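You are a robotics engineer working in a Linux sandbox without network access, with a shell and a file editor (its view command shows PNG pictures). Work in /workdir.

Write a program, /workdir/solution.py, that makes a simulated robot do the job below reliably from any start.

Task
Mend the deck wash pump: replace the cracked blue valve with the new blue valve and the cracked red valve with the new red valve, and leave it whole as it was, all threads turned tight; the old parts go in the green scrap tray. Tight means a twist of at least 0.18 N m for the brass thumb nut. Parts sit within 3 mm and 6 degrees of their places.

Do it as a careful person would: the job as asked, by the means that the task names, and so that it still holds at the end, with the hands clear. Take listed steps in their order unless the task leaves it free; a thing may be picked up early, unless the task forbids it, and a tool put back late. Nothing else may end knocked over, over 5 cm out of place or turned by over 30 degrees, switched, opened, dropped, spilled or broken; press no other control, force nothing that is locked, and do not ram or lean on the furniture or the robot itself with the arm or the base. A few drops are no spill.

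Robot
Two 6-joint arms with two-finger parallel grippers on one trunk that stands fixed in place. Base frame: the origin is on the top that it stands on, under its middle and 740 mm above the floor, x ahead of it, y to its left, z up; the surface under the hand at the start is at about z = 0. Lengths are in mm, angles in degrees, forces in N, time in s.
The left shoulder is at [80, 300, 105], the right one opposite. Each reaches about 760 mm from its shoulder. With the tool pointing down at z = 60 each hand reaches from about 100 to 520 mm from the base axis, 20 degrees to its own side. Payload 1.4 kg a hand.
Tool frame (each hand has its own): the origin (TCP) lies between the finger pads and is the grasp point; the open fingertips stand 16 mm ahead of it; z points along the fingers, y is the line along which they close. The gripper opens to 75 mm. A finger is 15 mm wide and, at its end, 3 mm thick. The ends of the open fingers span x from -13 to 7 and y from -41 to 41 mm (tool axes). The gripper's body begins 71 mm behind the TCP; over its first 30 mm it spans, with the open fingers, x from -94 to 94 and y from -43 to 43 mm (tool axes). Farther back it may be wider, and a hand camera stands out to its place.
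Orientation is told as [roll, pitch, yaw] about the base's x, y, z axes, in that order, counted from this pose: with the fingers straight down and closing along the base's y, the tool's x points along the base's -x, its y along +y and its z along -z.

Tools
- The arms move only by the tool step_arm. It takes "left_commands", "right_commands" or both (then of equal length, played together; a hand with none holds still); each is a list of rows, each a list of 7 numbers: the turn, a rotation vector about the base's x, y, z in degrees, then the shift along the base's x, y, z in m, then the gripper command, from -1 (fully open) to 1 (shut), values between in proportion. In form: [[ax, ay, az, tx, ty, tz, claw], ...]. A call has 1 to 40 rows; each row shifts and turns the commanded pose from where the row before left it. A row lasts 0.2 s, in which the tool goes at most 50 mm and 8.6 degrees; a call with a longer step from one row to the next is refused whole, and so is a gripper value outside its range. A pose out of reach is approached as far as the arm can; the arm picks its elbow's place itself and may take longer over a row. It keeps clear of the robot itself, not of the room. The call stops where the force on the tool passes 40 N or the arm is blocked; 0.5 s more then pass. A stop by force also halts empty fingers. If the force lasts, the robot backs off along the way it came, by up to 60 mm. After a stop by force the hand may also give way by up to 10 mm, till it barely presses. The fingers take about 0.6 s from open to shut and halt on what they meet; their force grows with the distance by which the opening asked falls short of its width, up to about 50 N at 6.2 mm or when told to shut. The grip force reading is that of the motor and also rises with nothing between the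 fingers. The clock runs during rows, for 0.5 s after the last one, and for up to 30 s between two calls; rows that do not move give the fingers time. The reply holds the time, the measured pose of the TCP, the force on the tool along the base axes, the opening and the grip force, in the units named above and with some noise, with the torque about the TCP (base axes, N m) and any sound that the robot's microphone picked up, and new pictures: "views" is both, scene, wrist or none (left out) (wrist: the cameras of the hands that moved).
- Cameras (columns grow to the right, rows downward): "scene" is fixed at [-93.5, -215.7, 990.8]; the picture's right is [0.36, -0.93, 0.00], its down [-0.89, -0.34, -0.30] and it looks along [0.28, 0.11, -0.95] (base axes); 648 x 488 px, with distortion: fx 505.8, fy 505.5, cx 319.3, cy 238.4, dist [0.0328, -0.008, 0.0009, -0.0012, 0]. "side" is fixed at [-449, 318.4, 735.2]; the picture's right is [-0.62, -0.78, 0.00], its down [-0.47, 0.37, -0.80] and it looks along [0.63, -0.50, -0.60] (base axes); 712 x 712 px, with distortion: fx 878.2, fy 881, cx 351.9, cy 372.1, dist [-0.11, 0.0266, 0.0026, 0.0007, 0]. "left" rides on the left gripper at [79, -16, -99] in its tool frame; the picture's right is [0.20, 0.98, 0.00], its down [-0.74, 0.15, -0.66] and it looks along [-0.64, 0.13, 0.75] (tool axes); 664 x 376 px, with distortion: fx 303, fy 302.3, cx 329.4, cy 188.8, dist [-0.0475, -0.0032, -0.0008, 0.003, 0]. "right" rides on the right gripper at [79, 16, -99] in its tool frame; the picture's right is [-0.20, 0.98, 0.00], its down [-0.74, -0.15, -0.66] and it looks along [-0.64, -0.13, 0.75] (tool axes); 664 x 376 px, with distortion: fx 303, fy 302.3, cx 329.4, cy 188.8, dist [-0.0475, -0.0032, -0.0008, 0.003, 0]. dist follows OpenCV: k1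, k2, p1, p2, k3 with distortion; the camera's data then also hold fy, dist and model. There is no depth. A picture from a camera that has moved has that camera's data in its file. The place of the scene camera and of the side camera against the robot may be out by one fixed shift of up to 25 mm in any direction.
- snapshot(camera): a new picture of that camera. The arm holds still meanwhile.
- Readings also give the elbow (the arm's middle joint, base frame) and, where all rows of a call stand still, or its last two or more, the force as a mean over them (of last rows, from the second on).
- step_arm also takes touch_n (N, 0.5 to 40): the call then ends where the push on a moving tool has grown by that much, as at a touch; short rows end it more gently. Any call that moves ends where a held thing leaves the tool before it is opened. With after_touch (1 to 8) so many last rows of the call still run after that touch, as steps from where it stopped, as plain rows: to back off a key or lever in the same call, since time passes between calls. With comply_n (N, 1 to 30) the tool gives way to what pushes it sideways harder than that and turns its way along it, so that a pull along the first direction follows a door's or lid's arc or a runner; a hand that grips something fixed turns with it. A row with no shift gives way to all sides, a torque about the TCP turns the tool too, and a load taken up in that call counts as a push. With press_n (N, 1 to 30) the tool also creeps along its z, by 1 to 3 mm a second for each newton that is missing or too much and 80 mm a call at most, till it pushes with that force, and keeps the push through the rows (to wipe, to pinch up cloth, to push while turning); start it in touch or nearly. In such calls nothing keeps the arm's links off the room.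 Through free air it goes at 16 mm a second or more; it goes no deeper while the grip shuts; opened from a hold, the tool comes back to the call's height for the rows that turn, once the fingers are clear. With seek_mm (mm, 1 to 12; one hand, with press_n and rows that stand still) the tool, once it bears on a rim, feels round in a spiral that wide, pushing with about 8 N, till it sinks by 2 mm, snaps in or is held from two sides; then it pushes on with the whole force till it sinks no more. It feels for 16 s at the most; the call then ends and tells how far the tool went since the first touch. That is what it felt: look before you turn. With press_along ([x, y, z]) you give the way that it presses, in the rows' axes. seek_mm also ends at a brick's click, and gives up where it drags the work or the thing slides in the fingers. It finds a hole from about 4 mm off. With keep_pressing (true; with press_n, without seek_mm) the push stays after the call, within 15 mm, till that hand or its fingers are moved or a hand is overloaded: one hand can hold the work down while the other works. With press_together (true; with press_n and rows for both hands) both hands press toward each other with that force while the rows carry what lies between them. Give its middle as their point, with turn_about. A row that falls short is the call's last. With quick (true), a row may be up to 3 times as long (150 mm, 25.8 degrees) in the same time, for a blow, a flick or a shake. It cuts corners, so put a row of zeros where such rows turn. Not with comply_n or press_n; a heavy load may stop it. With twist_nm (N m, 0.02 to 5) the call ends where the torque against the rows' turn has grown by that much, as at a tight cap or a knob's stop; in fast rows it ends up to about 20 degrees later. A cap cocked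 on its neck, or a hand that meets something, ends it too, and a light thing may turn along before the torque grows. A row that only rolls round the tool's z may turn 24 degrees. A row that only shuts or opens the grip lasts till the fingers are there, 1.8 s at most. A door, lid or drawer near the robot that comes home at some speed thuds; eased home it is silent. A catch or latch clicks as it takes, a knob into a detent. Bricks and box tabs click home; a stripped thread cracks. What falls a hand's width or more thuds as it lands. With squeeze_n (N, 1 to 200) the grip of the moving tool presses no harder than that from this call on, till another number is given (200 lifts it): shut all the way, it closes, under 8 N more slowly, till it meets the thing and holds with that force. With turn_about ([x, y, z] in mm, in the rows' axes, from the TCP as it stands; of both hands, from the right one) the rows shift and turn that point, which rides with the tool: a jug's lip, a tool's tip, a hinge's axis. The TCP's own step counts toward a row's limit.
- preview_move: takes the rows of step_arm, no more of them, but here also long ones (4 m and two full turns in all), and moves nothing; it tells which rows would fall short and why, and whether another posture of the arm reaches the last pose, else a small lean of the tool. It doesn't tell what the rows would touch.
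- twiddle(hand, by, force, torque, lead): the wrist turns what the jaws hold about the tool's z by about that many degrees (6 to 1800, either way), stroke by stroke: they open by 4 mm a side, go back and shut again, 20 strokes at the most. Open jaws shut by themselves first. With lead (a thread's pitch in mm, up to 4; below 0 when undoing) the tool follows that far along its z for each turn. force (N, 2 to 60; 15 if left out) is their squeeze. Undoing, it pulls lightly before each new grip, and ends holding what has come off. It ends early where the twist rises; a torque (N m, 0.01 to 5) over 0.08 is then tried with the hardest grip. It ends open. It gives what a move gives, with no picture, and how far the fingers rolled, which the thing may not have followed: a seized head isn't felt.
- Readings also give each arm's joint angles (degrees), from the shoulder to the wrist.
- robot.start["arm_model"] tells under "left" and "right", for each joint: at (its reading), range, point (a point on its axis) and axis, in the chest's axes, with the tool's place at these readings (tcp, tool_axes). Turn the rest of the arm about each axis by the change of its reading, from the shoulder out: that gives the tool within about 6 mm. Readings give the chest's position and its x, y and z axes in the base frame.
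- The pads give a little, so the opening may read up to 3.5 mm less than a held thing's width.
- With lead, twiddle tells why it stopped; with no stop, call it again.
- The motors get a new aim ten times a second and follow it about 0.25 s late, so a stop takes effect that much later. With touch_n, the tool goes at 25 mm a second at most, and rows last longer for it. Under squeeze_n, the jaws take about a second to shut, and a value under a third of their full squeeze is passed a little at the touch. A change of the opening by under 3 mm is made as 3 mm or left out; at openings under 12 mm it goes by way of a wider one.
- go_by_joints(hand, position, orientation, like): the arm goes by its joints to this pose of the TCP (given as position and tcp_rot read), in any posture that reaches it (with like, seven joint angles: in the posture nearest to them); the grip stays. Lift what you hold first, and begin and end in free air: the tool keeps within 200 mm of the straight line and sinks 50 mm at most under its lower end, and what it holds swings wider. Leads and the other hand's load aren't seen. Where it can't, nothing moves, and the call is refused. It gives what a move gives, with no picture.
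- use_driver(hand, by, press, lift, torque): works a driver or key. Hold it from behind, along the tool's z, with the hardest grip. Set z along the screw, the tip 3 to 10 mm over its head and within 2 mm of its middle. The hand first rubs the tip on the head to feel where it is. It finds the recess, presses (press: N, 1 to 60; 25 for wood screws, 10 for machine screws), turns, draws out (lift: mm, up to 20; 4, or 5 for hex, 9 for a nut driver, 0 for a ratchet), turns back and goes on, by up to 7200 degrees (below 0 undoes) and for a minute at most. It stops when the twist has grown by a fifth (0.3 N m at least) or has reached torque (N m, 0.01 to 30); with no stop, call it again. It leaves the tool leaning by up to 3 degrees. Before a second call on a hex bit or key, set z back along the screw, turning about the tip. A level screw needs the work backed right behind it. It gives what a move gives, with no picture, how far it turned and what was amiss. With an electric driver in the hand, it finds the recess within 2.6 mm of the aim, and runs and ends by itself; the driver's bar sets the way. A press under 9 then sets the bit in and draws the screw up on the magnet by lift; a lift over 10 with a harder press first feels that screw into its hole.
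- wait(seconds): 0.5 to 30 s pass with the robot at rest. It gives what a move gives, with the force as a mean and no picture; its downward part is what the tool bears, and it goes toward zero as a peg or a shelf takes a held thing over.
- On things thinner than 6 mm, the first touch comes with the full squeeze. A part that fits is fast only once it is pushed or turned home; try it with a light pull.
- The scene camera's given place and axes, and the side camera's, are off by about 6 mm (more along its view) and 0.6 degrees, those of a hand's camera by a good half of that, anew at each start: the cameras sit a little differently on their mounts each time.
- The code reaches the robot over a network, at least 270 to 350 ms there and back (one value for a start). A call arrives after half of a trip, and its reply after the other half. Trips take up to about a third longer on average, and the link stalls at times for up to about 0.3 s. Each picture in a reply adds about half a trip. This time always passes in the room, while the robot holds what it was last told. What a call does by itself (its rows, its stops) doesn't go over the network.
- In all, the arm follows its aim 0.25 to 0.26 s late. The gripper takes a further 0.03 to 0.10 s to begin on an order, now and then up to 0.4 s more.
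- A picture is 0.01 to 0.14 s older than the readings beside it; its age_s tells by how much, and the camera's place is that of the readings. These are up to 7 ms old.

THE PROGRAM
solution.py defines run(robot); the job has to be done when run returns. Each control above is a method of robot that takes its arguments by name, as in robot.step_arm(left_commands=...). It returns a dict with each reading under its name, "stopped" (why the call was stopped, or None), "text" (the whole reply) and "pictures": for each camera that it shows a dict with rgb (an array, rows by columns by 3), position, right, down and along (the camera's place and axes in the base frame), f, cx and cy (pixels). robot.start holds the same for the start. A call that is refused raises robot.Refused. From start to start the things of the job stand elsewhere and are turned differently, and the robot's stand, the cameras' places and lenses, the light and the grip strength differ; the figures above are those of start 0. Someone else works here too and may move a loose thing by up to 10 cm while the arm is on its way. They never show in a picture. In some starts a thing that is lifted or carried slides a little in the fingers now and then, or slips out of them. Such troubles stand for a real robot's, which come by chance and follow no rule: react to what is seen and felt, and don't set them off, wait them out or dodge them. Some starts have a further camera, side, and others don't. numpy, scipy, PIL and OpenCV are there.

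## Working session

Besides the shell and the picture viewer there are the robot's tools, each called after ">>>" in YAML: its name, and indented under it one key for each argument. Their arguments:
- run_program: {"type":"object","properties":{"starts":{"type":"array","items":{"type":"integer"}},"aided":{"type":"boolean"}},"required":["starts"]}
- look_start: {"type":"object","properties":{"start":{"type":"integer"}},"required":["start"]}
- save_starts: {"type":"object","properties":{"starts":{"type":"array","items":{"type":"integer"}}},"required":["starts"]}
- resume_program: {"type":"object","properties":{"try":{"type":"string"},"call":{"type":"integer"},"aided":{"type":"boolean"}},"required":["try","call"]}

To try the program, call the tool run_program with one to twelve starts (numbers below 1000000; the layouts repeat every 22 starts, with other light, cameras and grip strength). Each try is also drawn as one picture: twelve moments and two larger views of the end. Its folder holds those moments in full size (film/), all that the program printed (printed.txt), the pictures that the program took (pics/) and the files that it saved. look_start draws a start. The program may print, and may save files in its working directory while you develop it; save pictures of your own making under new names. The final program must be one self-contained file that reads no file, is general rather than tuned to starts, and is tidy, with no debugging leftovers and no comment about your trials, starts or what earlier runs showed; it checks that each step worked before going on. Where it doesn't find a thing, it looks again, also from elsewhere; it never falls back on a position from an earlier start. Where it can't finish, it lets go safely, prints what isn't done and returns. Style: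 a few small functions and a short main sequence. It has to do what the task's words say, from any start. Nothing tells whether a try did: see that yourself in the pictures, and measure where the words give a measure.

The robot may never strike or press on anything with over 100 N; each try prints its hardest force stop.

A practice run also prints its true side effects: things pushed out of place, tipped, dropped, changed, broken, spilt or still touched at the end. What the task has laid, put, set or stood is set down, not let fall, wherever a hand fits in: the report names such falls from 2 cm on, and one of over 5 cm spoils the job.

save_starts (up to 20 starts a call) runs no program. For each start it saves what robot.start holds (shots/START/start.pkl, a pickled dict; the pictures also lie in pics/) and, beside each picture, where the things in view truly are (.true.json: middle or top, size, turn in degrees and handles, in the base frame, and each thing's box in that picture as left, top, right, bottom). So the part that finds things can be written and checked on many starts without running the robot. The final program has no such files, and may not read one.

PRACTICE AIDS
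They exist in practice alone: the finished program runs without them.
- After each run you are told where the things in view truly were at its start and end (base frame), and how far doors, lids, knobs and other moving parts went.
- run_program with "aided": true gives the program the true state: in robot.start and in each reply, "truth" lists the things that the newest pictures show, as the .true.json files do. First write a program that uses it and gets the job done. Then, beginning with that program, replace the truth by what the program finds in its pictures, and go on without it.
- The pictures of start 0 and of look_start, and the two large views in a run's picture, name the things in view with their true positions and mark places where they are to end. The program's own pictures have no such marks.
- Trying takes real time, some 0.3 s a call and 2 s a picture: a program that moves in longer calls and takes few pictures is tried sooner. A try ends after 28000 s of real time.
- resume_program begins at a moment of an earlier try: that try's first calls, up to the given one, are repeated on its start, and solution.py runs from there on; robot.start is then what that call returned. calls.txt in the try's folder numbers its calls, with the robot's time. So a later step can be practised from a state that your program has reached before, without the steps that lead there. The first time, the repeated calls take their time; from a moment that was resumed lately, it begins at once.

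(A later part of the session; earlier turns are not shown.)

View /workdir/runs/044_start173/film.png

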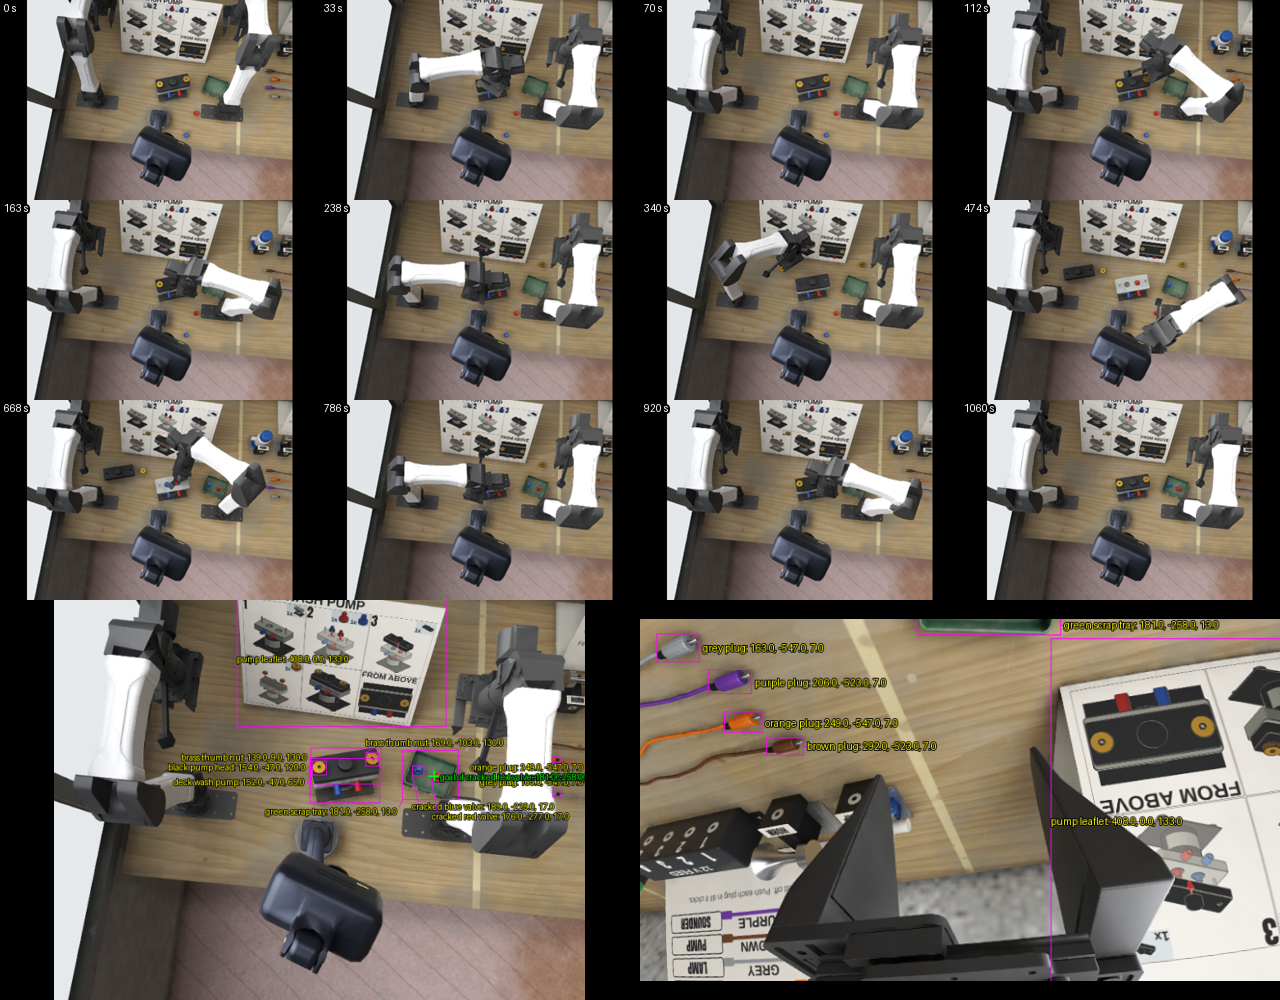

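>>> run_program:
  starts: [175,176,177,178,179,180,181,182,183]

```text
start 175: the program ran to its end; ended at 1242 s after 581 calls; force stops 0; side effects: none; picture: runs/045_start175/film.png
truly, at the start (base frame, mm): deck wash pump middle [150.0, -24.0, 65.0], turned -98.0 degrees; new blue valve middle [13.0, -188.0, 13.0], turned -76.0 degrees; new red valve middle [120.0, -224.0, 13.0], turned -57.0 degrees; black pump head middle [152.0, -24.0, 120.0], turned -98.0 degrees; brass thumb nut middle [161.0, 33.0, 130.0], turned -98.0 degrees; brass thumb nut middle [144.0, -82.0, 130.0], turned -98.0 degrees; green scrap tray top [209.0, -256.0, 4.0], turned 79.0 degrees; green scrap tray middle [209.0, -256.0, 13.0], turned -101.0 degrees; pump leaflet middle [456.0, 35.0, 133.0], turned -100.0 degrees; brown plug middle [292.0, -523.0, 7.0], turned 0.0 degrees; orange plug middle [249.0, -547.0, 7.0], turned 0.0 degrees; purple plug middle [206.0, -523.0, 7.0], turned 0.0 degrees; grey plug middle [163.0, -547.0, 7.0], turned 0.0 degrees
truly, at the end (base frame, mm): deck wash pump middle [150.0, -24.0, 65.0], turned -99.0 degrees; new blue valve middle [156.0, -1.0, 102.0], turned 96.0 degrees; black pump head middle [152.0, -23.0, 120.0], turned -99.0 degrees; brass thumb nut middle [161.0, 33.0, 130.0], turned 38.0 degrees; brass thumb nut middle [144.0, -81.0, 130.0], turned 64.0 degrees; cracked blue valve middle [216.0, -233.0, 17.0], turned -105.0 degrees; cracked red valve middle [204.0, -276.0, 17.0], turned -105.0 degrees; green scrap tray top [209.0, -256.0, 4.0], turned 79.0 degrees; green scrap tray middle [209.0, -256.0, 13.0], turned -101.0 degrees; purple plug middle [206.0, -523.0, 7.0], turned 0.0 degrees;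 brown plug middle [292.0, -523.0, 7.0], turned 0.0 degrees; orange plug middle [249.0, -547.0, 7.0], turned 0.0 degrees; grey plug middle [163.0, -547.0, 7.0], turned 0.0 degrees; pump leaflet middle [456.0, 35.0, 133.0], turned -100.0 degrees
The pump is mended and the cracked valves are in the scrap tray.

start 176: the program ran to its end; ended at 1097 s after 537 calls; force stops 0; side effects: none; picture: runs/045_start176/film.png
truly, at the start (base frame, mm): deck wash pump middle [199.0, -50.0, 65.0], turned -107.0 degrees; new blue valve middle [1.0, -126.0, 13.0], turned -89.0 degrees; new red valve middle [63.0, -74.0, 13.0], turned -58.0 degrees; black pump head middle [201.0, -50.0, 120.0], turned -107.0 degrees; brass thumb nut middle [218.0, 5.0, 130.0], turned -107.0 degrees; brass thumb nut middle [184.0, -106.0, 130.0], turned -107.0 degrees; green scrap tray top [241.0, -246.0, 4.0], turned 109.0 degrees; green scrap tray middle [241.0, -246.0, 13.0], turned -71.0 degrees; pump leaflet middle [467.0, -85.0, 133.0], turned -75.0 degrees; brown plug middle [342.0, -523.0, 7.0], turned 0.0 degrees; purple plug middle [256.0, -523.0, 7.0], turned 0.0 degrees; orange plug middle [299.0, -547.0, 7.0], turned 0.0 degrees; grey plug middle [213.0, -547.0, 7.0], turned 0.0 degrees
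truly, at the end (base frame, mm): deck wash pump middle [199.0, -50.0, 65.0], turned -107.0 degrees; new blue valve middle [208.0, -28.0, 102.0], turned -102.0 degrees; new red valve middle [194.0, -73.0, 102.0], turned -45.0 degrees; black pump head middle [200.0, -51.0, 120.0], turned -107.0 degrees; brass thumb nut middle [218.0, 5.0, 130.0], turned -11.0 degrees; brass thumb nut middle [184.0, -106.0, 130.0], turned 176.0 degrees; cracked blue valve middle [238.0, -225.0, 17.0], turned -164.0 degrees; cracked red valve middle [252.0, -268.0, 17.0], turned -164.0 degrees; green scrap tray top [241.0, -246.0, 4.0], turned 109.0 degrees; green scrap tray middle [241.0, -246.0, 13.0], turned -71.0 degrees; purple plug middle [256.0, -523.0, 7.0], turned 0.0 degrees; grey plug middle [213.0, -547.0, 7.0], turned 0.0 degrees; brown plug middle [342.0, -523.0, 7.0], turned 0.0 degrees; orange plug middle [299.0, -547.0, 7.0], turned 0.0 degrees; pump leaflet middle [467.0, -85.0, 133.0], turned -75.0 degrees
The pump is mended and the cracked valves are in the scrap tray.

start 177: the program ran to its end; ended at 1106 s after 542 calls; force stops 0; side effects: none; picture: runs/045_start177/film.png
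truly, at the start (base frame, mm): deck wash pump middle [164.0, -21.0, 65.0], turned -89.0 degrees; new blue valve middle [55.0, -108.0, 13.0], turned -88.0 degrees; new red valve middle [166.0, -163.0, 13.0], turned -82.0 degrees; black pump head middle [166.0, -21.0, 120.0], turned -89.0 degrees; brass thumb nut middle [165.0, 37.0, 130.0], turned -89.0 degrees; brass thumb nut middle [168.0, -79.0, 130.0], turned -89.0 degrees; green scrap tray top [203.0, -257.0, 4.0], turned 86.0 degrees; green scrap tray middle [203.0, -257.0, 13.0], turned -94.0 degrees; brown plug middle [342.0, -523.0, 7.0], turned 0.0 degrees; purple plug middle [256.0, -523.0, 7.0], turned 0.0 degrees; orange plug middle [299.0, -547.0, 7.0], turned 0.0 degrees; pump leaflet middle [497.0, -9.0, 133.0], turned -94.0 degrees; grey plug middle [213.0, -547.0, 7.0], turned 0.0 degrees
truly, at the end (base frame, mm): deck wash pump middle [164.0, -20.0, 65.0], turned -92.0 degrees; new blue valve middle [168.0, 3.0, 102.0], turned -32.0 degrees; black pump head middle [166.0, -19.0, 120.0], turned -92.0 degrees; brass thumb nut middle [169.0, 38.0, 130.0], turned 81.0 degrees; brass thumb nut middle [165.0, -78.0, 130.0], turned 75.0 degrees; cracked blue valve middle [205.0, -227.0, 17.0], turned -105.0 degrees; cracked red valve middle [204.0, -274.0, 17.0], turned -90.0 degrees; green scrap tray top [203.0, -257.0, 4.0], turned 86.0 degrees; green scrap tray middle [203.0, -257.0, 13.0], turned -94.0 degrees; purple plug middle [256.0, -523.0, 7.0], turned 0.0 degrees; grey plug middle [213.0, -547.0, 7.0], turned 0.0 degrees; brown plug middle [342.0, -523.0, 7.0], turned 0.0 degrees; orange plug middle [299.0, -547.0, 7.0], turned 0.0 degrees; pump leaflet middle [497.0, -9.0, 133.0],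 turned -94.0 degrees
The pump is mended and the cracked valves are in the scrap tray.

start 178: the program ran to its end; ended at 1115 s after 541 calls; force stops 0; side effects: none; picture: runs/045_start178/film.png
truly, at the start (base frame, mm): deck wash pump middle [165.0, -8.0, 65.0], turned -108.0 degrees; new blue valve middle [6.0, -152.0, 13.0], turned -59.0 degrees; new red valve middle [94.0, -155.0, 13.0], turned -72.0 degrees; black pump head middle [168.0, -9.0, 120.0], turned -108.0 degrees; brass thumb nut middle [185.0, 46.0, 130.0], turned -108.0 degrees; brass thumb nut middle [150.0, -64.0, 130.0], turned -108.0 degrees; green scrap tray top [181.0, -183.0, 4.0], turned 90.0 degrees; green scrap tray middle [181.0, -183.0, 13.0], turned -90.0 degrees; pump leaflet middle [402.0, -96.0, 133.0], turned -78.0 degrees; brown plug middle [292.0, -523.0, 7.0], turned 0.0 degrees; purple plug middle [206.0, -523.0, 7.0], turned 0.0 degrees; orange plug middle [249.0, -547.0, 7.0], turned 0.0 degrees; grey plug middle [163.0, -547.0, 7.0], turned 0.0 degrees
truly, at the end (base frame, mm): deck wash pump middle [164.0, -7.0, 65.0], turned -108.0 degrees; new blue valve middle [173.0, 14.0, 102.0], turned 69.0 degrees; black pump head middle [166.0, -7.0, 120.0], turned -108.0 degrees; brass thumb nut middle [185.0, 47.0, 130.0], turned 48.0 degrees; brass thumb nut middle [149.0, -63.0, 130.0], turned 29.0 degrees; cracked blue valve middle [188.0, -160.0, 17.0], turned -165.0 degrees; cracked red valve middle [181.0, -201.0, 17.0], turned -89.0 degrees; green scrap tray top [181.0, -183.0, 4.0], turned 90.0 degrees; green scrap tray middle [181.0, -183.0, 13.0], turned -90.0 degrees; pump leaflet middle [402.0, -96.0, 133.0], turned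 -78.0 degrees; purple plug middle [206.0, -523.0, 7.0], turned 0.0 degrees; brown plug middle [292.0, -523.0, 7.0], turned 0.0 degrees; orange plug middle [249.0, -547.0, 7.0], turned 0.0 degrees; grey plug middle [163.0, -547.0, 7.0], turned 0.0 degrees
The pump is mended and the cracked valves are in the scrap tray.

start 179: the program ran to its end; ended at 1097 s after 517 calls; force stops 0; side effects: none; picture: runs/045_start179/film.png
truly, at the start (base frame, mm): deck wash pump middle [145.0, -24.0, 65.0], turned -103.0 degrees; new blue valve middle [30.0, -169.0, 13.0], turned -84.0 degrees; new red valve middle [125.0, -158.0, 13.0], turned -57.0 degrees; black pump head middle [148.0, -24.0, 120.0], turned -103.0 degrees; brass thumb nut middle [160.0, 32.0, 130.0], turned -103.0 degrees; brass thumb nut middle [135.0, -81.0, 130.0], turned -103.0 degrees; green scrap tray top [233.0, -264.0, 4.0], turned 107.0 degrees; green scrap tray middle [233.0, -264.0, 13.0], turned -73.0 degrees; pump leaflet middle [475.0, -155.0, 133.0], turned -86.0 degrees; brown plug middle [342.0, -523.0, 7.0], turned 0.0 degrees; purple plug middle [256.0, -523.0, 7.0], turned 0.0 degrees; orange plug middle [299.0, -547.0, 7.0], turned 0.0 degrees; grey plug middle [213.0, -547.0, 7.0], turned 0.0 degrees
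truly, at the end (base frame, mm): deck wash pump middle [146.0, -23.0, 65.0], turned -103.0 degrees; new blue valve middle [153.0, -2.0, 102.0], turned 79.0 degrees; new red valve middle [143.0, -47.0, 102.0], turned 9.0 degrees; black pump head middle [148.0, -23.0, 120.0], turned -103.0 degrees; brass thumb nut middle [162.0, 33.0, 130.0], turned 20.0 degrees; brass thumb nut middle [135.0, -80.0, 130.0], turned 109.0 degrees; cracked blue valve middle [244.0, -293.0, 17.0], turned 135.0 degrees; cracked red valve middle [225.0, -237.0, 17.0], turned -75.0 degrees; green scrap tray top [233.0, -264.0, 4.0], turned 107.0 degrees; green scrap tray middle [233.0, -264.0, 13.0], turned -73.0 degrees; purple plug middle [256.0, -523.0, 7.0], turned 0.0 degrees; pump leaflet middle [475.0, -155.0, 133.0], turned -86.0 degrees; grey plug middle [213.0, -547.0, 7.0], turned 0.0 degrees; brown plug middle [342.0, -523.0, 7.0], turned 0.0 degrees; orange plug middle [299.0, -547.0, 7.0], turned 0.0 degrees
The pump is mended and the cracked valves are in the scrap tray.

start 180: the program ran to its end; ended at 386 s after 213 calls; force stops 16, the hardest at 61 N; side effects: none; picture: runs/045_start180/film.png
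truly, at the start (base frame, mm): deck wash pump middle [168.0, -39.0, 65.0], turned -84.0 degrees; new blue valve middle [176.0, -230.0, 13.0], turned -76.0 degrees; new red valve middle [127.0, -169.0, 13.0], turned -83.0 degrees; black pump head middle [170.0, -39.0, 120.0], turned -84.0 degrees; brass thumb nut middle [165.0, 19.0, 130.0], turned -84.0 degrees; brass thumb nut middle [176.0, -96.0, 130.0], turned -84.0 degrees; green scrap tray top [296.0, -231.0, 4.0], turned 86.0 degrees; green scrap tray middle [296.0, -231.0, 13.0], turned -94.0 degrees; brown plug middle [342.0, -523.0, 7.0], turned 0.0 degrees; purple plug middle [256.0, -523.0, 7.0], turned 0.0 degrees; orange plug middle [299.0, -547.0, 7.0], turned 0.0 degrees; pump leaflet middle [501.0, -89.0, 133.0], turned -99.0 degrees; grey plug middle [213.0, -547.0, 7.0], turned 0.0 degrees
truly, at the end (base frame, mm): deck wash pump middle [202.0, -50.0, 73.0], turned 12.0 degrees; new blue valve middle [176.0, -230.0, 13.0], turned -76.0 degrees; new red valve middle [127.0, -169.0, 13.0], turned -83.0 degrees; black pump head middle [257.0, -37.0, 76.0], turned 10.0 degrees; brass thumb nut middle [268.0, -34.0, 135.0], turned -79.0 degrees; brass thumb nut middle [269.0, -34.0, 19.0], turned 14.0 degrees; green scrap tray top [296.0, -231.0, 4.0], turned 86.0 degrees; green scrap tray middle [296.0, -231.0, 13.0], turned -94.0 degrees; purple plug middle [256.0, -523.0, 7.0], turned 0.0 degrees; grey plug middle [213.0, -547.0, 7.0], turned 0.0 degrees; brown plug middle [342.0, -523.0, 7.0], turned 0.0 degrees; orange plug middle [299.0, -547.0, 7.0], turned 0.0 degrees; pump leaflet middle [501.0, -89.0, 133.0], turned -99.0 degrees
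Stopped, because stopped in row 3 (right hand): the force on the tool passed its limit at 56 N (the readings are from after the stop); the commanded pose is now the measured one. Not done:
- park thumb nut
- park thumb nut
- park pump head
- scrap cracked blue valve
- mount new blue valve
- scrap cracked red valve
- mount new red valve
- close pump pump head
- fasten thumb nut
- fasten thumb nut
- check scrap cracked blue valve, cracked red valve

start 181: the program ran to its end; ended at 1019 s after 503 calls; force stops 0; side effects: none; picture: runs/045_start181/film.png
truly, at the start (base frame, mm): deck wash pump middle [159.0, 18.0, 65.0], turned -108.0 degrees; new blue valve middle [51.0, -96.0, 13.0], turned -57.0 degrees; new red valve middle [100.0, -109.0, 13.0], turned -71.0 degrees; black pump head middle [161.0, 17.0, 120.0], turned -108.0 degrees; brass thumb nut middle [179.0, 72.0, 130.0], turned -108.0 degrees; brass thumb nut middle [143.0, -38.0, 130.0], turned -108.0 degrees; green scrap tray top [227.0, -192.0, 4.0], turned 86.0 degrees; green scrap tray middle [227.0, -192.0, 13.0], turned -94.0 degrees; brown plug middle [342.0, -523.0, 7.0], turned 0.0 degrees; pump leaflet middle [446.0, 58.0, 133.0], turned -87.0 degrees; purple plug middle [256.0, -523.0, 7.0], turned 0.0 degrees; grey plug middle [213.0, -547.0, 7.0], turned 0.0 degrees
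truly, at the end (base frame, mm): deck wash pump middle [158.0, 18.0, 65.0], turned -108.0 degrees; new blue valve middle [167.0, 39.0, 102.0], turned 13.0 degrees; new red valve middle [153.0, -4.0, 102.0], turned 13.0 degrees; black pump head middle [159.0, 18.0, 120.0], turned -108.0 degrees; brass thumb nut middle [178.0, 73.0, 130.0], turned 25.0 degrees; brass thumb nut middle [142.0, -38.0, 130.0], turned 45.0 degrees; cracked blue valve middle [233.0, -167.0, 17.0], turned -150.0 degrees; cracked red valve middle [226.0, -209.0, 17.0], turned -90.0 degrees; green scrap tray top [227.0, -192.0, 4.0], turned 86.0 degrees; green scrap tray middle [227.0, -192.0, 13.0], turned -94.0 degrees; purple plug middle [256.0, -523.0, 7.0], turned 0.0 degrees; grey plug middle [213.0, -547.0, 7.0], turned 0.0 degrees; brown plug middle [342.0, -523.0, 7.0], turned 0.0 degrees; orange plug middle [299.0, -547.0, 7.0], turned 0.0 degrees; pump leaflet middle [446.0, 58.0, 133.0], turned -87.0 degrees
The pump is mended and the cracked valves are in the scrap tray.

start 182: the program ran to its end; ended at 1043 s after 492 calls; force stops 0; side effects: none; picture: runs/045_start182/film.png
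truly, at the start (base frame, mm): deck wash pump middle [166.0, -16.0, 65.0], turned -96.0 degrees; new blue valve middle [-92.0, -104.0, 13.0], turned -97.0 degrees; new red valve middle [76.0, -133.0, 13.0], turned -97.0 degrees; black pump head middle [168.0, -17.0, 120.0], turned -96.0 degrees; brass thumb nut middle [174.0, 41.0, 130.0], turned -96.0 degrees; brass thumb nut middle [162.0, -74.0, 130.0], turned -96.0 degrees; green scrap tray top [166.0, -237.0, 4.0], turned 91.0 degrees; green scrap tray middle [166.0, -237.0, 13.0], turned -89.0 degrees; brown plug middle [292.0, -523.0, 7.0], turned 0.0 degrees; pump leaflet middle [405.0, -58.0, 133.0], turned -81.0 degrees; purple plug middle [206.0, -523.0, 7.0], turned 0.0 degrees; orange plug middle [249.0, -547.0, 7.0], turned 0.0 degrees; grey plug middle [163.0, -547.0, 7.0], turned 0.0 degrees
truly, at the end (base frame, mm): deck wash pump middle [166.0, -17.0, 65.0], turned -96.0 degrees; new blue valve middle [171.0, 6.0, 102.0], turned -161.0 degrees; new red valve middle [166.0, -39.0, 102.0], turned -159.0 degrees; black pump head middle [169.0, -16.0, 120.0], turned -96.0 degrees; brass thumb nut middle [175.0, 41.0, 130.0], turned 26.0 degrees; brass thumb nut middle [163.0, -75.0, 130.0], turned 68.0 degrees; cracked blue valve middle [165.0, -211.0, 17.0], turned -90.0 degrees; cracked red valve middle [167.0, -266.0, 17.0], turned 105.0 degrees; green scrap tray top [166.0, -237.0, 4.0], turned 91.0 degrees; green scrap tray middle [166.0, -237.0, 13.0], turned -89.0 degrees; purple plug middle [206.0, -523.0, 7.0], turned 0.0 degrees; brown plug middle [292.0, -523.0, 7.0], turned 0.0 degrees; orange plug middle [249.0, -547.0, 7.0], turned 0.0 degrees; grey plug middle [163.0, -547.0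, 7.0], turned 0.0 degrees; pump leaflet middle [405.0, -58.0, 133.0], turned -81.0 degrees
The pump is mended and the cracked valves are in the scrap tray.

start 183: the program ran to its end; ended at 1145 s after 545 calls; force stops 0; side effects: none; picture: runs/045_start183/film.png
truly, at the start (base frame, mm): deck wash pump middle [159.0, -32.0, 65.0], turned -96.0 degrees; new blue valve middle [10.0, -167.0, 13.0], turned -105.0 degrees; new red valve middle [95.0, -164.0, 13.0], turned -67.0 degrees; black pump head middle [162.0, -32.0, 120.0], turned -96.0 degrees; brass thumb nut middle [168.0, 26.0, 130.0], turned -96.0 degrees; brass thumb nut middle [156.0, -90.0, 130.0], turned -96.0 degrees; green scrap tray top [217.0, -227.0, 4.0], turned 70.0 degrees; green scrap tray middle [217.0, -227.0, 13.0], turned -110.0 degrees; brown plug middle [342.0, -523.0, 7.0], turned 0.0 degrees; purple plug middle [256.0, -523.0, 7.0], turned 0.0 degrees; orange plug middle [299.0, -547.0, 7.0], turned 0.0 degrees; pump leaflet middle [445.0, -44.0, 133.0], turned -87.0 degrees; grey plug middle [213.0, -547.0, 7.0], turned 0.0 degrees
truly, at the end (base frame, mm): deck wash pump middle [161.0, -31.0, 65.0], turned -97.0 degrees; new blue valve middle [166.0, -9.0, 102.0], turned 66.0 degrees; new red valve middle [160.0, -54.0, 102.0], turned -107.0 degrees; black pump head middle [163.0, -31.0, 120.0], turned -97.0 degrees; brass thumb nut middle [170.0, 26.0, 130.0], turned 46.0 degrees; brass thumb nut middle [156.0, -89.0, 130.0], turned 67.0 degrees; cracked blue valve middle [212.0, -245.0, 17.0], turned -105.0 degrees; cracked red valve middle [226.0, -203.0, 17.0], turned -105.0 degrees; green scrap tray top [217.0, -227.0, 4.0], turned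 70.0 degrees; green scrap tray middle [217.0, -227.0, 13.0], turned -110.0 degrees; purple plug middle [256.0, -523.0, 7.0], turned 0.0 degrees; grey plug middle [213.0, -547.0, 7.0], turned 0.0 degrees; brown plug middle [342.0, -523.0, 7.0], turned 0.0 degrees; orange plug middle [299.0, -547.0, 7.0], turned 0.0 degrees; pump leaflet middle [445.0, -44.0, 133.0], turned -87.0 degrees
The pump is mended and the cracked valves are in the scrap tray.
```

View /workdir/runs/045_start180/film.png

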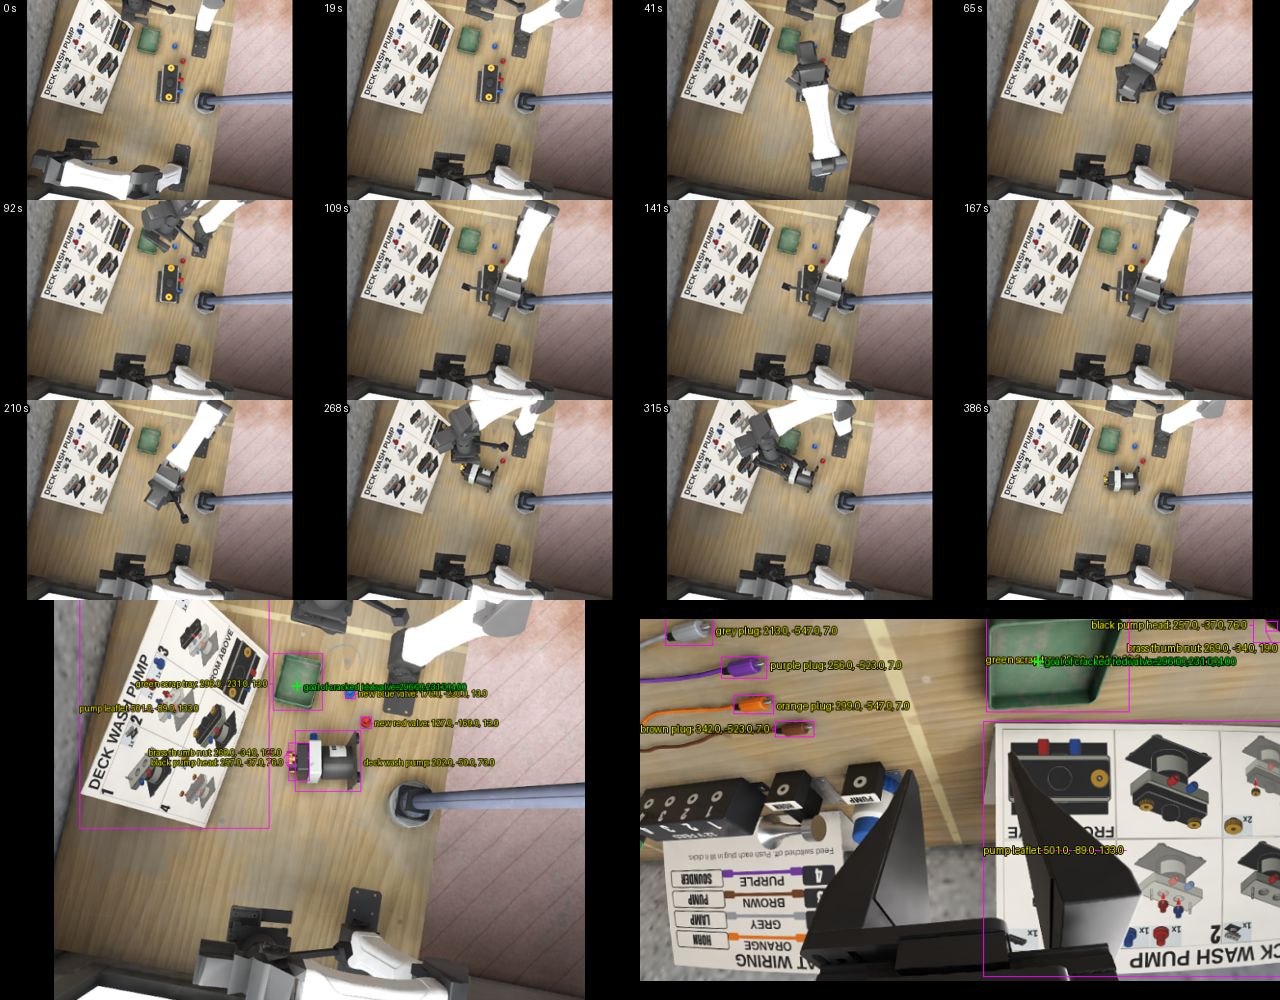

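```bash
cd /workdir/runs/045_start180; ls; ls pics | head -80; cat calls.txt | cut -c1-220 | sed -n 1,130p
```

```text
calls.txt
film
film.png
pics
printed.txt
solution.py
000_left.json
000_left.png
000_right.json
000_right.png
000_scene.json
000_scene.png
000_side.json
000_side.png
018_scene.json
018_scene.png
019_side.json
019_side.png
023_left.json
023_left.png
027_left.json
027_left.png
031_left.json
031_left.png
037_right.json
037_right.png
041_right.json
041_right.png
045_right.json
045_right.png
051_right.json
051_right.png
055_right.json
055_right.png
058_right.json
058_right.png
063_right.json
063_right.png
068_right.json
068_right.png
070_right.json
070_right.png
104_right.json
104_right.png
111_right.json
111_right.png
114_right.json
114_right.png
120_right.json
120_right.png
125_right.json
125_right.png
133_right.json
133_right.png
137_right.json
137_right.png
144_right.json
144_right.png
147_right.json
147_right.png
1 1.3 s step_arm
2 2.8 s step_arm
3 3.5 s preview_move
4 5.6 s step_arm
5 7.1 s step_arm
6 8.5 s step_arm
7 9.9 s step_arm
8 10.4 s preview_move
9 13.5 s step_arm
10 15.1 s step_arm
11 15.8 s preview_move
12 17.3 s step_arm
13 17.6 s preview_move
14 19.1 s step_arm
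15 19.5 s snapshot
16 20.0 s snapshot
17 23.1 s preview_move
18 27.0 s step_arm
19 27.3 s snapshot
20 30.7 s preview_move
21 33.0 s step_arm
22 33.3 s snapshot
23 36.5 s preview_move
24 40.6 s step_arm
25 40.9 s snapshot
26 41.8 s preview_move
27 45.6 s step_arm
28 46.1 s preview_move
29 49.4 s step_arm
30 49.6 s snapshot
31 53.3 s preview_move
32 55.6 s step_arm
33 56.0 s snapshot
34 59.5 s preview_move
35 63.6 s step_arm
36 64.0 s snapshot
37 64.9 s preview_move
38 70.8 s step_arm
39 71.8 s step_arm
40 72.2 s snapshot
41 73.4 s preview_move
42 78.5 s step_arm
43 78.8 s snapshot
44 80.2 s preview_move
45 82.9 s step_arm
46 83.2 s snapshot
47 83.9 s preview_move
48 92.1 s step_arm
49 92.5 s snapshot
50 94.2 s preview_move
51 97.2 s step_arm
52 98.5 s step_arm
53 98.9 s snapshot
54 100.8 s step_arm
55 101.2 s snapshot
56 103.2 s step_arm
57 104.5 s step_arm
58 108.8 s step_arm
59 112.9 s step_arm
60 116.9 s step_arm
61 121.0 s step_arm
62 125.1 s step_arm
63 129.2 s step_arm
64 133.1 s step_arm
65 136.9 s step_arm
66 140.9 s step_arm
67 145.0 s step_arm
68 149.1 s step_arm
69 153.2 s step_arm
70 157.7 s step_arm
71 161.8 s step_arm
72 165.7 s step_arm
73 167.2 s step_arm
74 171.2 s step_arm
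75 175.3 s step_arm
76 176.7 s step_arm
77 178.2 s step_arm
78 179.7 s step_arm
79 180.0 s snapshot
80 182.6 s preview_move
81 185.3 s step_arm
82 187.2 s wait
83 188.4 s step_arm
84 189.6 s step_arm
85 190.0 s snapshot
86 191.3 s preview_move
87 193.9 s step_arm
88 194.2 s snapshot
89 198.7 s step_arm
90 199.7 s preview_move
91 207.3 s step_arm
92 208.6 s step_arm
93 208.9 s snapshot
94 209.7 s preview_move
95 211.3 s step_arm
96 212.5 s step_arm
97 212.8 s snapshot
98 213.7 s preview_move
99 214.9 s step_arm
100 216.1 s step_arm
101 217.3 s step_arm
102 221.3 s step_arm
103 222.7 s step_arm
104 223.1 s snapshot
105 225.1 s step_arm
106 226.9 s step_arm
107 228.4 s step_arm
108 228.7 s snapshot
109 230.7 s preview_move
110 236.3 s step_arm
111 238.2 s wait
112 239.6 s step_arm
113 240.9 s step_arm
114 241.2 s snapshot
115 242.4 s preview_move
116 246.7 s step_arm
117 247.0 s snapshot
118 253.6 s step_arm
119 254.9 s preview_move
120 261.2 s step_arm
121 263.1 s wait
122 264.1 s step_arm
123 265.6 s step_arm
124 266.8 s step_arm
125 267.8 s preview_move
126 269.4 s step_arm
127 271.2 s wait
128 272.3 s step_arm
129 273.7 s step_arm
130 274.9 s step_arm
```

```bash
cd /workdir; cat dev/mont.py; cat dev/replay.py; sed -n 395,470p final.py; cat dev/stub.py; cat dev/mkstub.sh
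```

```text
import sys
from PIL import Image, ImageDraw
def mont(out,files,cols=2,scale=1.0):
    ims=[Image.open(f).convert('RGB') for f in files]
    ims=[i.resize((int(i.width*scale),int(i.height*scale)),Image.LANCZOS) for i in ims]
    w=max(i.width for i in ims);h=max(i.height for i in ims)
    W=Image.new('RGB',(w*cols,h*((len(ims)+cols-1)//cols)))
    for k,i in enumerate(ims):
        ImageDraw.Draw(i).text((3,3),files[k].split('/')[-1],fill=(0,255,0))
        W.paste(i,((k%cols)*w,(k//cols)*h))
    W.save(out)
if __name__=='__main__':
    mont('/workdir/view/m.png',sys.argv[3:],int(sys.argv[1]),float(sys.argv[2]))
"""Replays logged runs through the current code and stores the fit_thing cases."""
import os,sys,glob; os.makedirs('/tmp/off',exist_ok=True); os.chdir('/tmp/off'); exec(open('/workdir/dev/head.py').read())
DEBUG=lambda *a,**k:None
SH={id(v):k for k,v in list(globals().items()) if isinstance(v,Shape)}
class End(BaseException): pass
class P:
    Refused=KeyError
    def __init__(s,run): s.f=open(f'/workdir/runs/{run}/log.pkl','rb'); s.start=pickle.load(s.f)[2]; s.n=0
    def __getattr__(s,n):
        def f(**k):
            try: m,_,r=pickle.load(s.f)
            except EOFError: raise End
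            s.n+=1
            if m!=n: print('diverged',s.n); raise End
            if n=='snapshot': s.shot=r
            return r
        return f
real=fit_thing; rp=sight_pump; rc=close_on; SEEN=[None,None]; HELD={}
def sight_pump(arm,view,wide=False):
    s=rp(arm,view,wide); SEEN[:]=R.n,s; return s
def close_on(arm,thing): rc(arm,thing); HELD[thing.name]=thing.local.copy(),R.n,LV[0]
LV=[0]
def log(*a):
    if a[0]=='level': LV[0]=a[2]*a[1]
def fit_thing(view,thing,guesses,cov,doubt,others):
    fit=real(view,thing,guesses,cov,doubt,others); who=[sys._getframe(k).f_code.co_name for k in(1,2,3)]
    cam=list(R.shot['pictures'])[0]; arm=getattr(B,cam)
    if who[0]!='discover':
      CASES.append(dict(run=run,call=R.n,who=who,name=thing.name,picture=R.shot['pictures'][cam],camera=view.camera,tool=arm.pose,width=arm.reading('grip_width'),guesses=guesses,cov=cov,doubt=doubt,
        others=[(SH[id(s)],p) for s,p in others],fit=fit and fit.pose,share=fit and fit.share,truth=R.shot.get('truth'),pump=B.pump.pose,seen=SEEN[1] if SEEN[0]==R.n else None,held=HELD.get(thing.name)))
    return fit
for run in sys.argv[1:]:
    CASES=[]; R=P(run); B=Bench(R)
    try:
        for s in plan(B)[:int(os.environ.get('N',99))]: persist(*s)
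    except (End,Trouble): pass
    pickle.dump(CASES,open(f'/workdir/cases/{run}.pkl','wb')); print(run,len(CASES),R.n,flush=True)
        score = sum(maps[b][v:v + 2 * radius + 1:slack, u:u + 2 * radius + 1:slack]
                    for b, (u, v) in zip(bins, np.round(pixels[picks]).astype(int) + 5))
        row, column = np.unravel_index(score.argmax(), score.shape)
        found.append((score.max(), guess, pixels.mean(0), np.array([column, row]) * slack - radius))
    fits = []
    for _, guess, middle, slide in sorted(found, key=lambda f: -f[0])[:tries]:
        axes = np.kron(np.eye(2), guess[:3, :3] if upright else np.eye(3))
        own = axes.T @ covariance @ axes
        fits.append(refine(view, shape, slid(view, guess, own, middle, slide), own, others, (2 * slack + 2, 4, 3, 2, 1.5)))
    return max(fits, key=judge, default=Fit(guesses[0]))


def slid(view, pose, covariance, middle, slide):
    """The likeliest change of the pose that moves its picture, round the middle pixel, by the slide."""
    depth = apply(inv(view.camera), pose[:3, 3])[2]
    pixels = middle + 25 * np.array([(1, 0), (-1, 0), (0, 1), (0, -1)])
    points = apply(inv(pose) @ view.camera, np.c_[pixels, np.ones(4)] @ inv(view.lens).T * depth)

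    def misfit(twist):
        moved = view.project(apply(pose @ from_twist(twist), points))
        return np.r_[(moved - pixels - slide).ravel(), np.linalg.solve(np.linalg.cholesky(covariance), twist)]

    return pose @ from_twist(least_squares(misfit, np.zeros(6), max_nfev=6).x)


def hunt(view, shape, guess, covariance, others=()):
    """The best fit when the guess may be far off, by ever narrower rounds of random guesses."""
    best, random = Fit(guess), np.random.default_rng(0)
    for scale, radius, slack, count, tries in ((1.3, 100, 4, 100, 8), (0.7, 40, 3, 30, 4), (0.4, 12, 2, 20, 3)):
        twists = random.multivariate_normal(np.zeros(6), covariance * scale ** 2, count)
        guesses = [best.pose] + [best.pose @ from_twist(twist) for twist in twists]
        best = max(best, search(view, shape, guesses, covariance, radius, others, slack, tries), key=Fit.merit)
    return best


def find_pump(view):
    """The whole pump's fit in a distant picture, tried at each likely pair of hose ports or of nuts."""
    def spots(colour, z):
        return [place for place, area in view.blobs(colour, z) if 60 < area < 1200 and norm(place[:2]) < 450]

    pairs = [(a, b, PORT_Y) for a in spots("red", PORT_Z) for b in spots("blue", PORT_Z) if abs(norm(a - b) - 2 * PORT_X) < 12]
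    nuts = spots("brass", HEAD_TOP + 12)
    pairs += [(a, b, 0) for a in nuts for b in nuts if abs(norm(a - b) - 2 * STUD_X) < 12]
    guesses = [shift(*(a + b)[:2] / 2) @ turn(z=heading(a - b) + flip) @ shift(y=-y) for a, b, y in pairs
               for flip in ((0, 180) if y else (0,))]
    guesses = [g @ turn(z=yaw) for g in guesses for yaw in (-5, 0, 5)] or [np.eye(4)]
    return search(view, WHOLE_PUMP, guesses, spread(0.3, 0.3, 5, 15, 15, 1), 12, slack=1, tries=6)


def find_leaflet(view):
    """Where the leaflet stands behind the pump: the best fit among poses with wood just outside its face, but not on it."""
    def table_share(points):
        points = (np.array(points) @ poses[:, :3, :3].transpose(0, 2, 1) + poses[:, None, :3, 3]).reshape(-1, 3)
        seen, share = view.sees(points), np.full(len(points), 0.3)
        share[seen] = view.sample(wood, points[seen])
        return share.reshape(len(poses), -1).mean(1)

    def frame(margin):
        slope = np.array([0.57, 0, 1])
        return ([(0, y, 0) - margin * (slope if margin < 0 else np.eye(3)[0]) for y in range(-200, 201, 40)]
                + [slope * z + (0, side * (210 + margin), 0) for z in range(10, 200, 40) for side in (-1, 1)])

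    places, yellow = TABLE[view.sees(TABLE) & (TABLE[:, 0] < 250)], view.hues[..., 1]
    depth = np.minimum(yellow / np.percentile(view.sample(yellow, places), 75), 1.0)
    wood = cv2.blur(view.table_mask(places) * depth ** 2, (3, 3))
    poses = np.array([shift(x, y) @ turned for turned in (turn(z=yaw) for yaw in range(-30, 31, 3))
                      for x in range(230, 470, 10) for y in range(-220, 221, 15)])
    likeliest = np.argsort(table_share(frame(-10) + frame(-25)) - table_share(frame(12) + frame(25)))[:30]
    return search(view, LEAFLET, poses[likeliest], spread(0.1, 0.1, 3, 10, 10, 1), 6, tries=6).pose


# ---------------------------------------------------------------- where the hands truly are

class Joints:
    """An arm's kinematics in the base frame."""

exec(open('/workdir/dev/head.py').read())
def run(robot):
    dev_run(robot)
printf "%s\ndef run(robot): %s\n" "for f in('a_geo','b_model','c_view','d_find','e_cal','f_arm','g_bench','h_job','dbg'): exec(compile(open(f'/workdir/dev/{f}.py').read().replace('range(17, -1, -1)','range(${N:-9}, -1, -1)'),f,'exec'))" "$1" > /workdir/solution.py
```

```bash
cd /workdir; python - <<'E'
import cv2,numpy as np,glob
fs=sorted(glob.glob('runs/045_start180/pics/*.png'))
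print([f.split('/')[-1] for f in fs])
sel=[f for f in fs if 18<=int(f.split('/')[-1][:3])<=104]
ims=[]
for f in sel:
    im=cv2.imread(f); h,w=im.shape[:2]; s=min(500/w,330/h); im=cv2.resize(im,None,fx=s,fy=s)
    c=np.zeros((330,500,3),np.uint8); c[:im.shape[0],:im.shape[1]]=im
    cv2.putText(c,f.split('/')[-1],(5,20),0,0.6,(0,255,255),2); ims.append(c)
while len(ims)%4: ims.append(ims[0]*0)
cv2.imwrite('/tmp/m180.png',np.vstack([np.hstack(ims[i:i+4]) for i in range(0,len(ims),4)]))
E
```

```text
['000_left.png', '000_right.png', '000_scene.png', '000_side.png', '018_scene.png', '019_side.png', '023_left.png', '027_left.png', '031_left.png', '037_right.png', '041_right.png', '045_right.png', '051_right.png', '055_right.png', '058_right.png', '063_right.png', '068_right.png', '070_right.png', '104_right.png', '111_right.png', '114_right.png', '120_right.png', '125_right.png', '133_right.png', '137_right.png', '144_right.png', '147_right.png']
```

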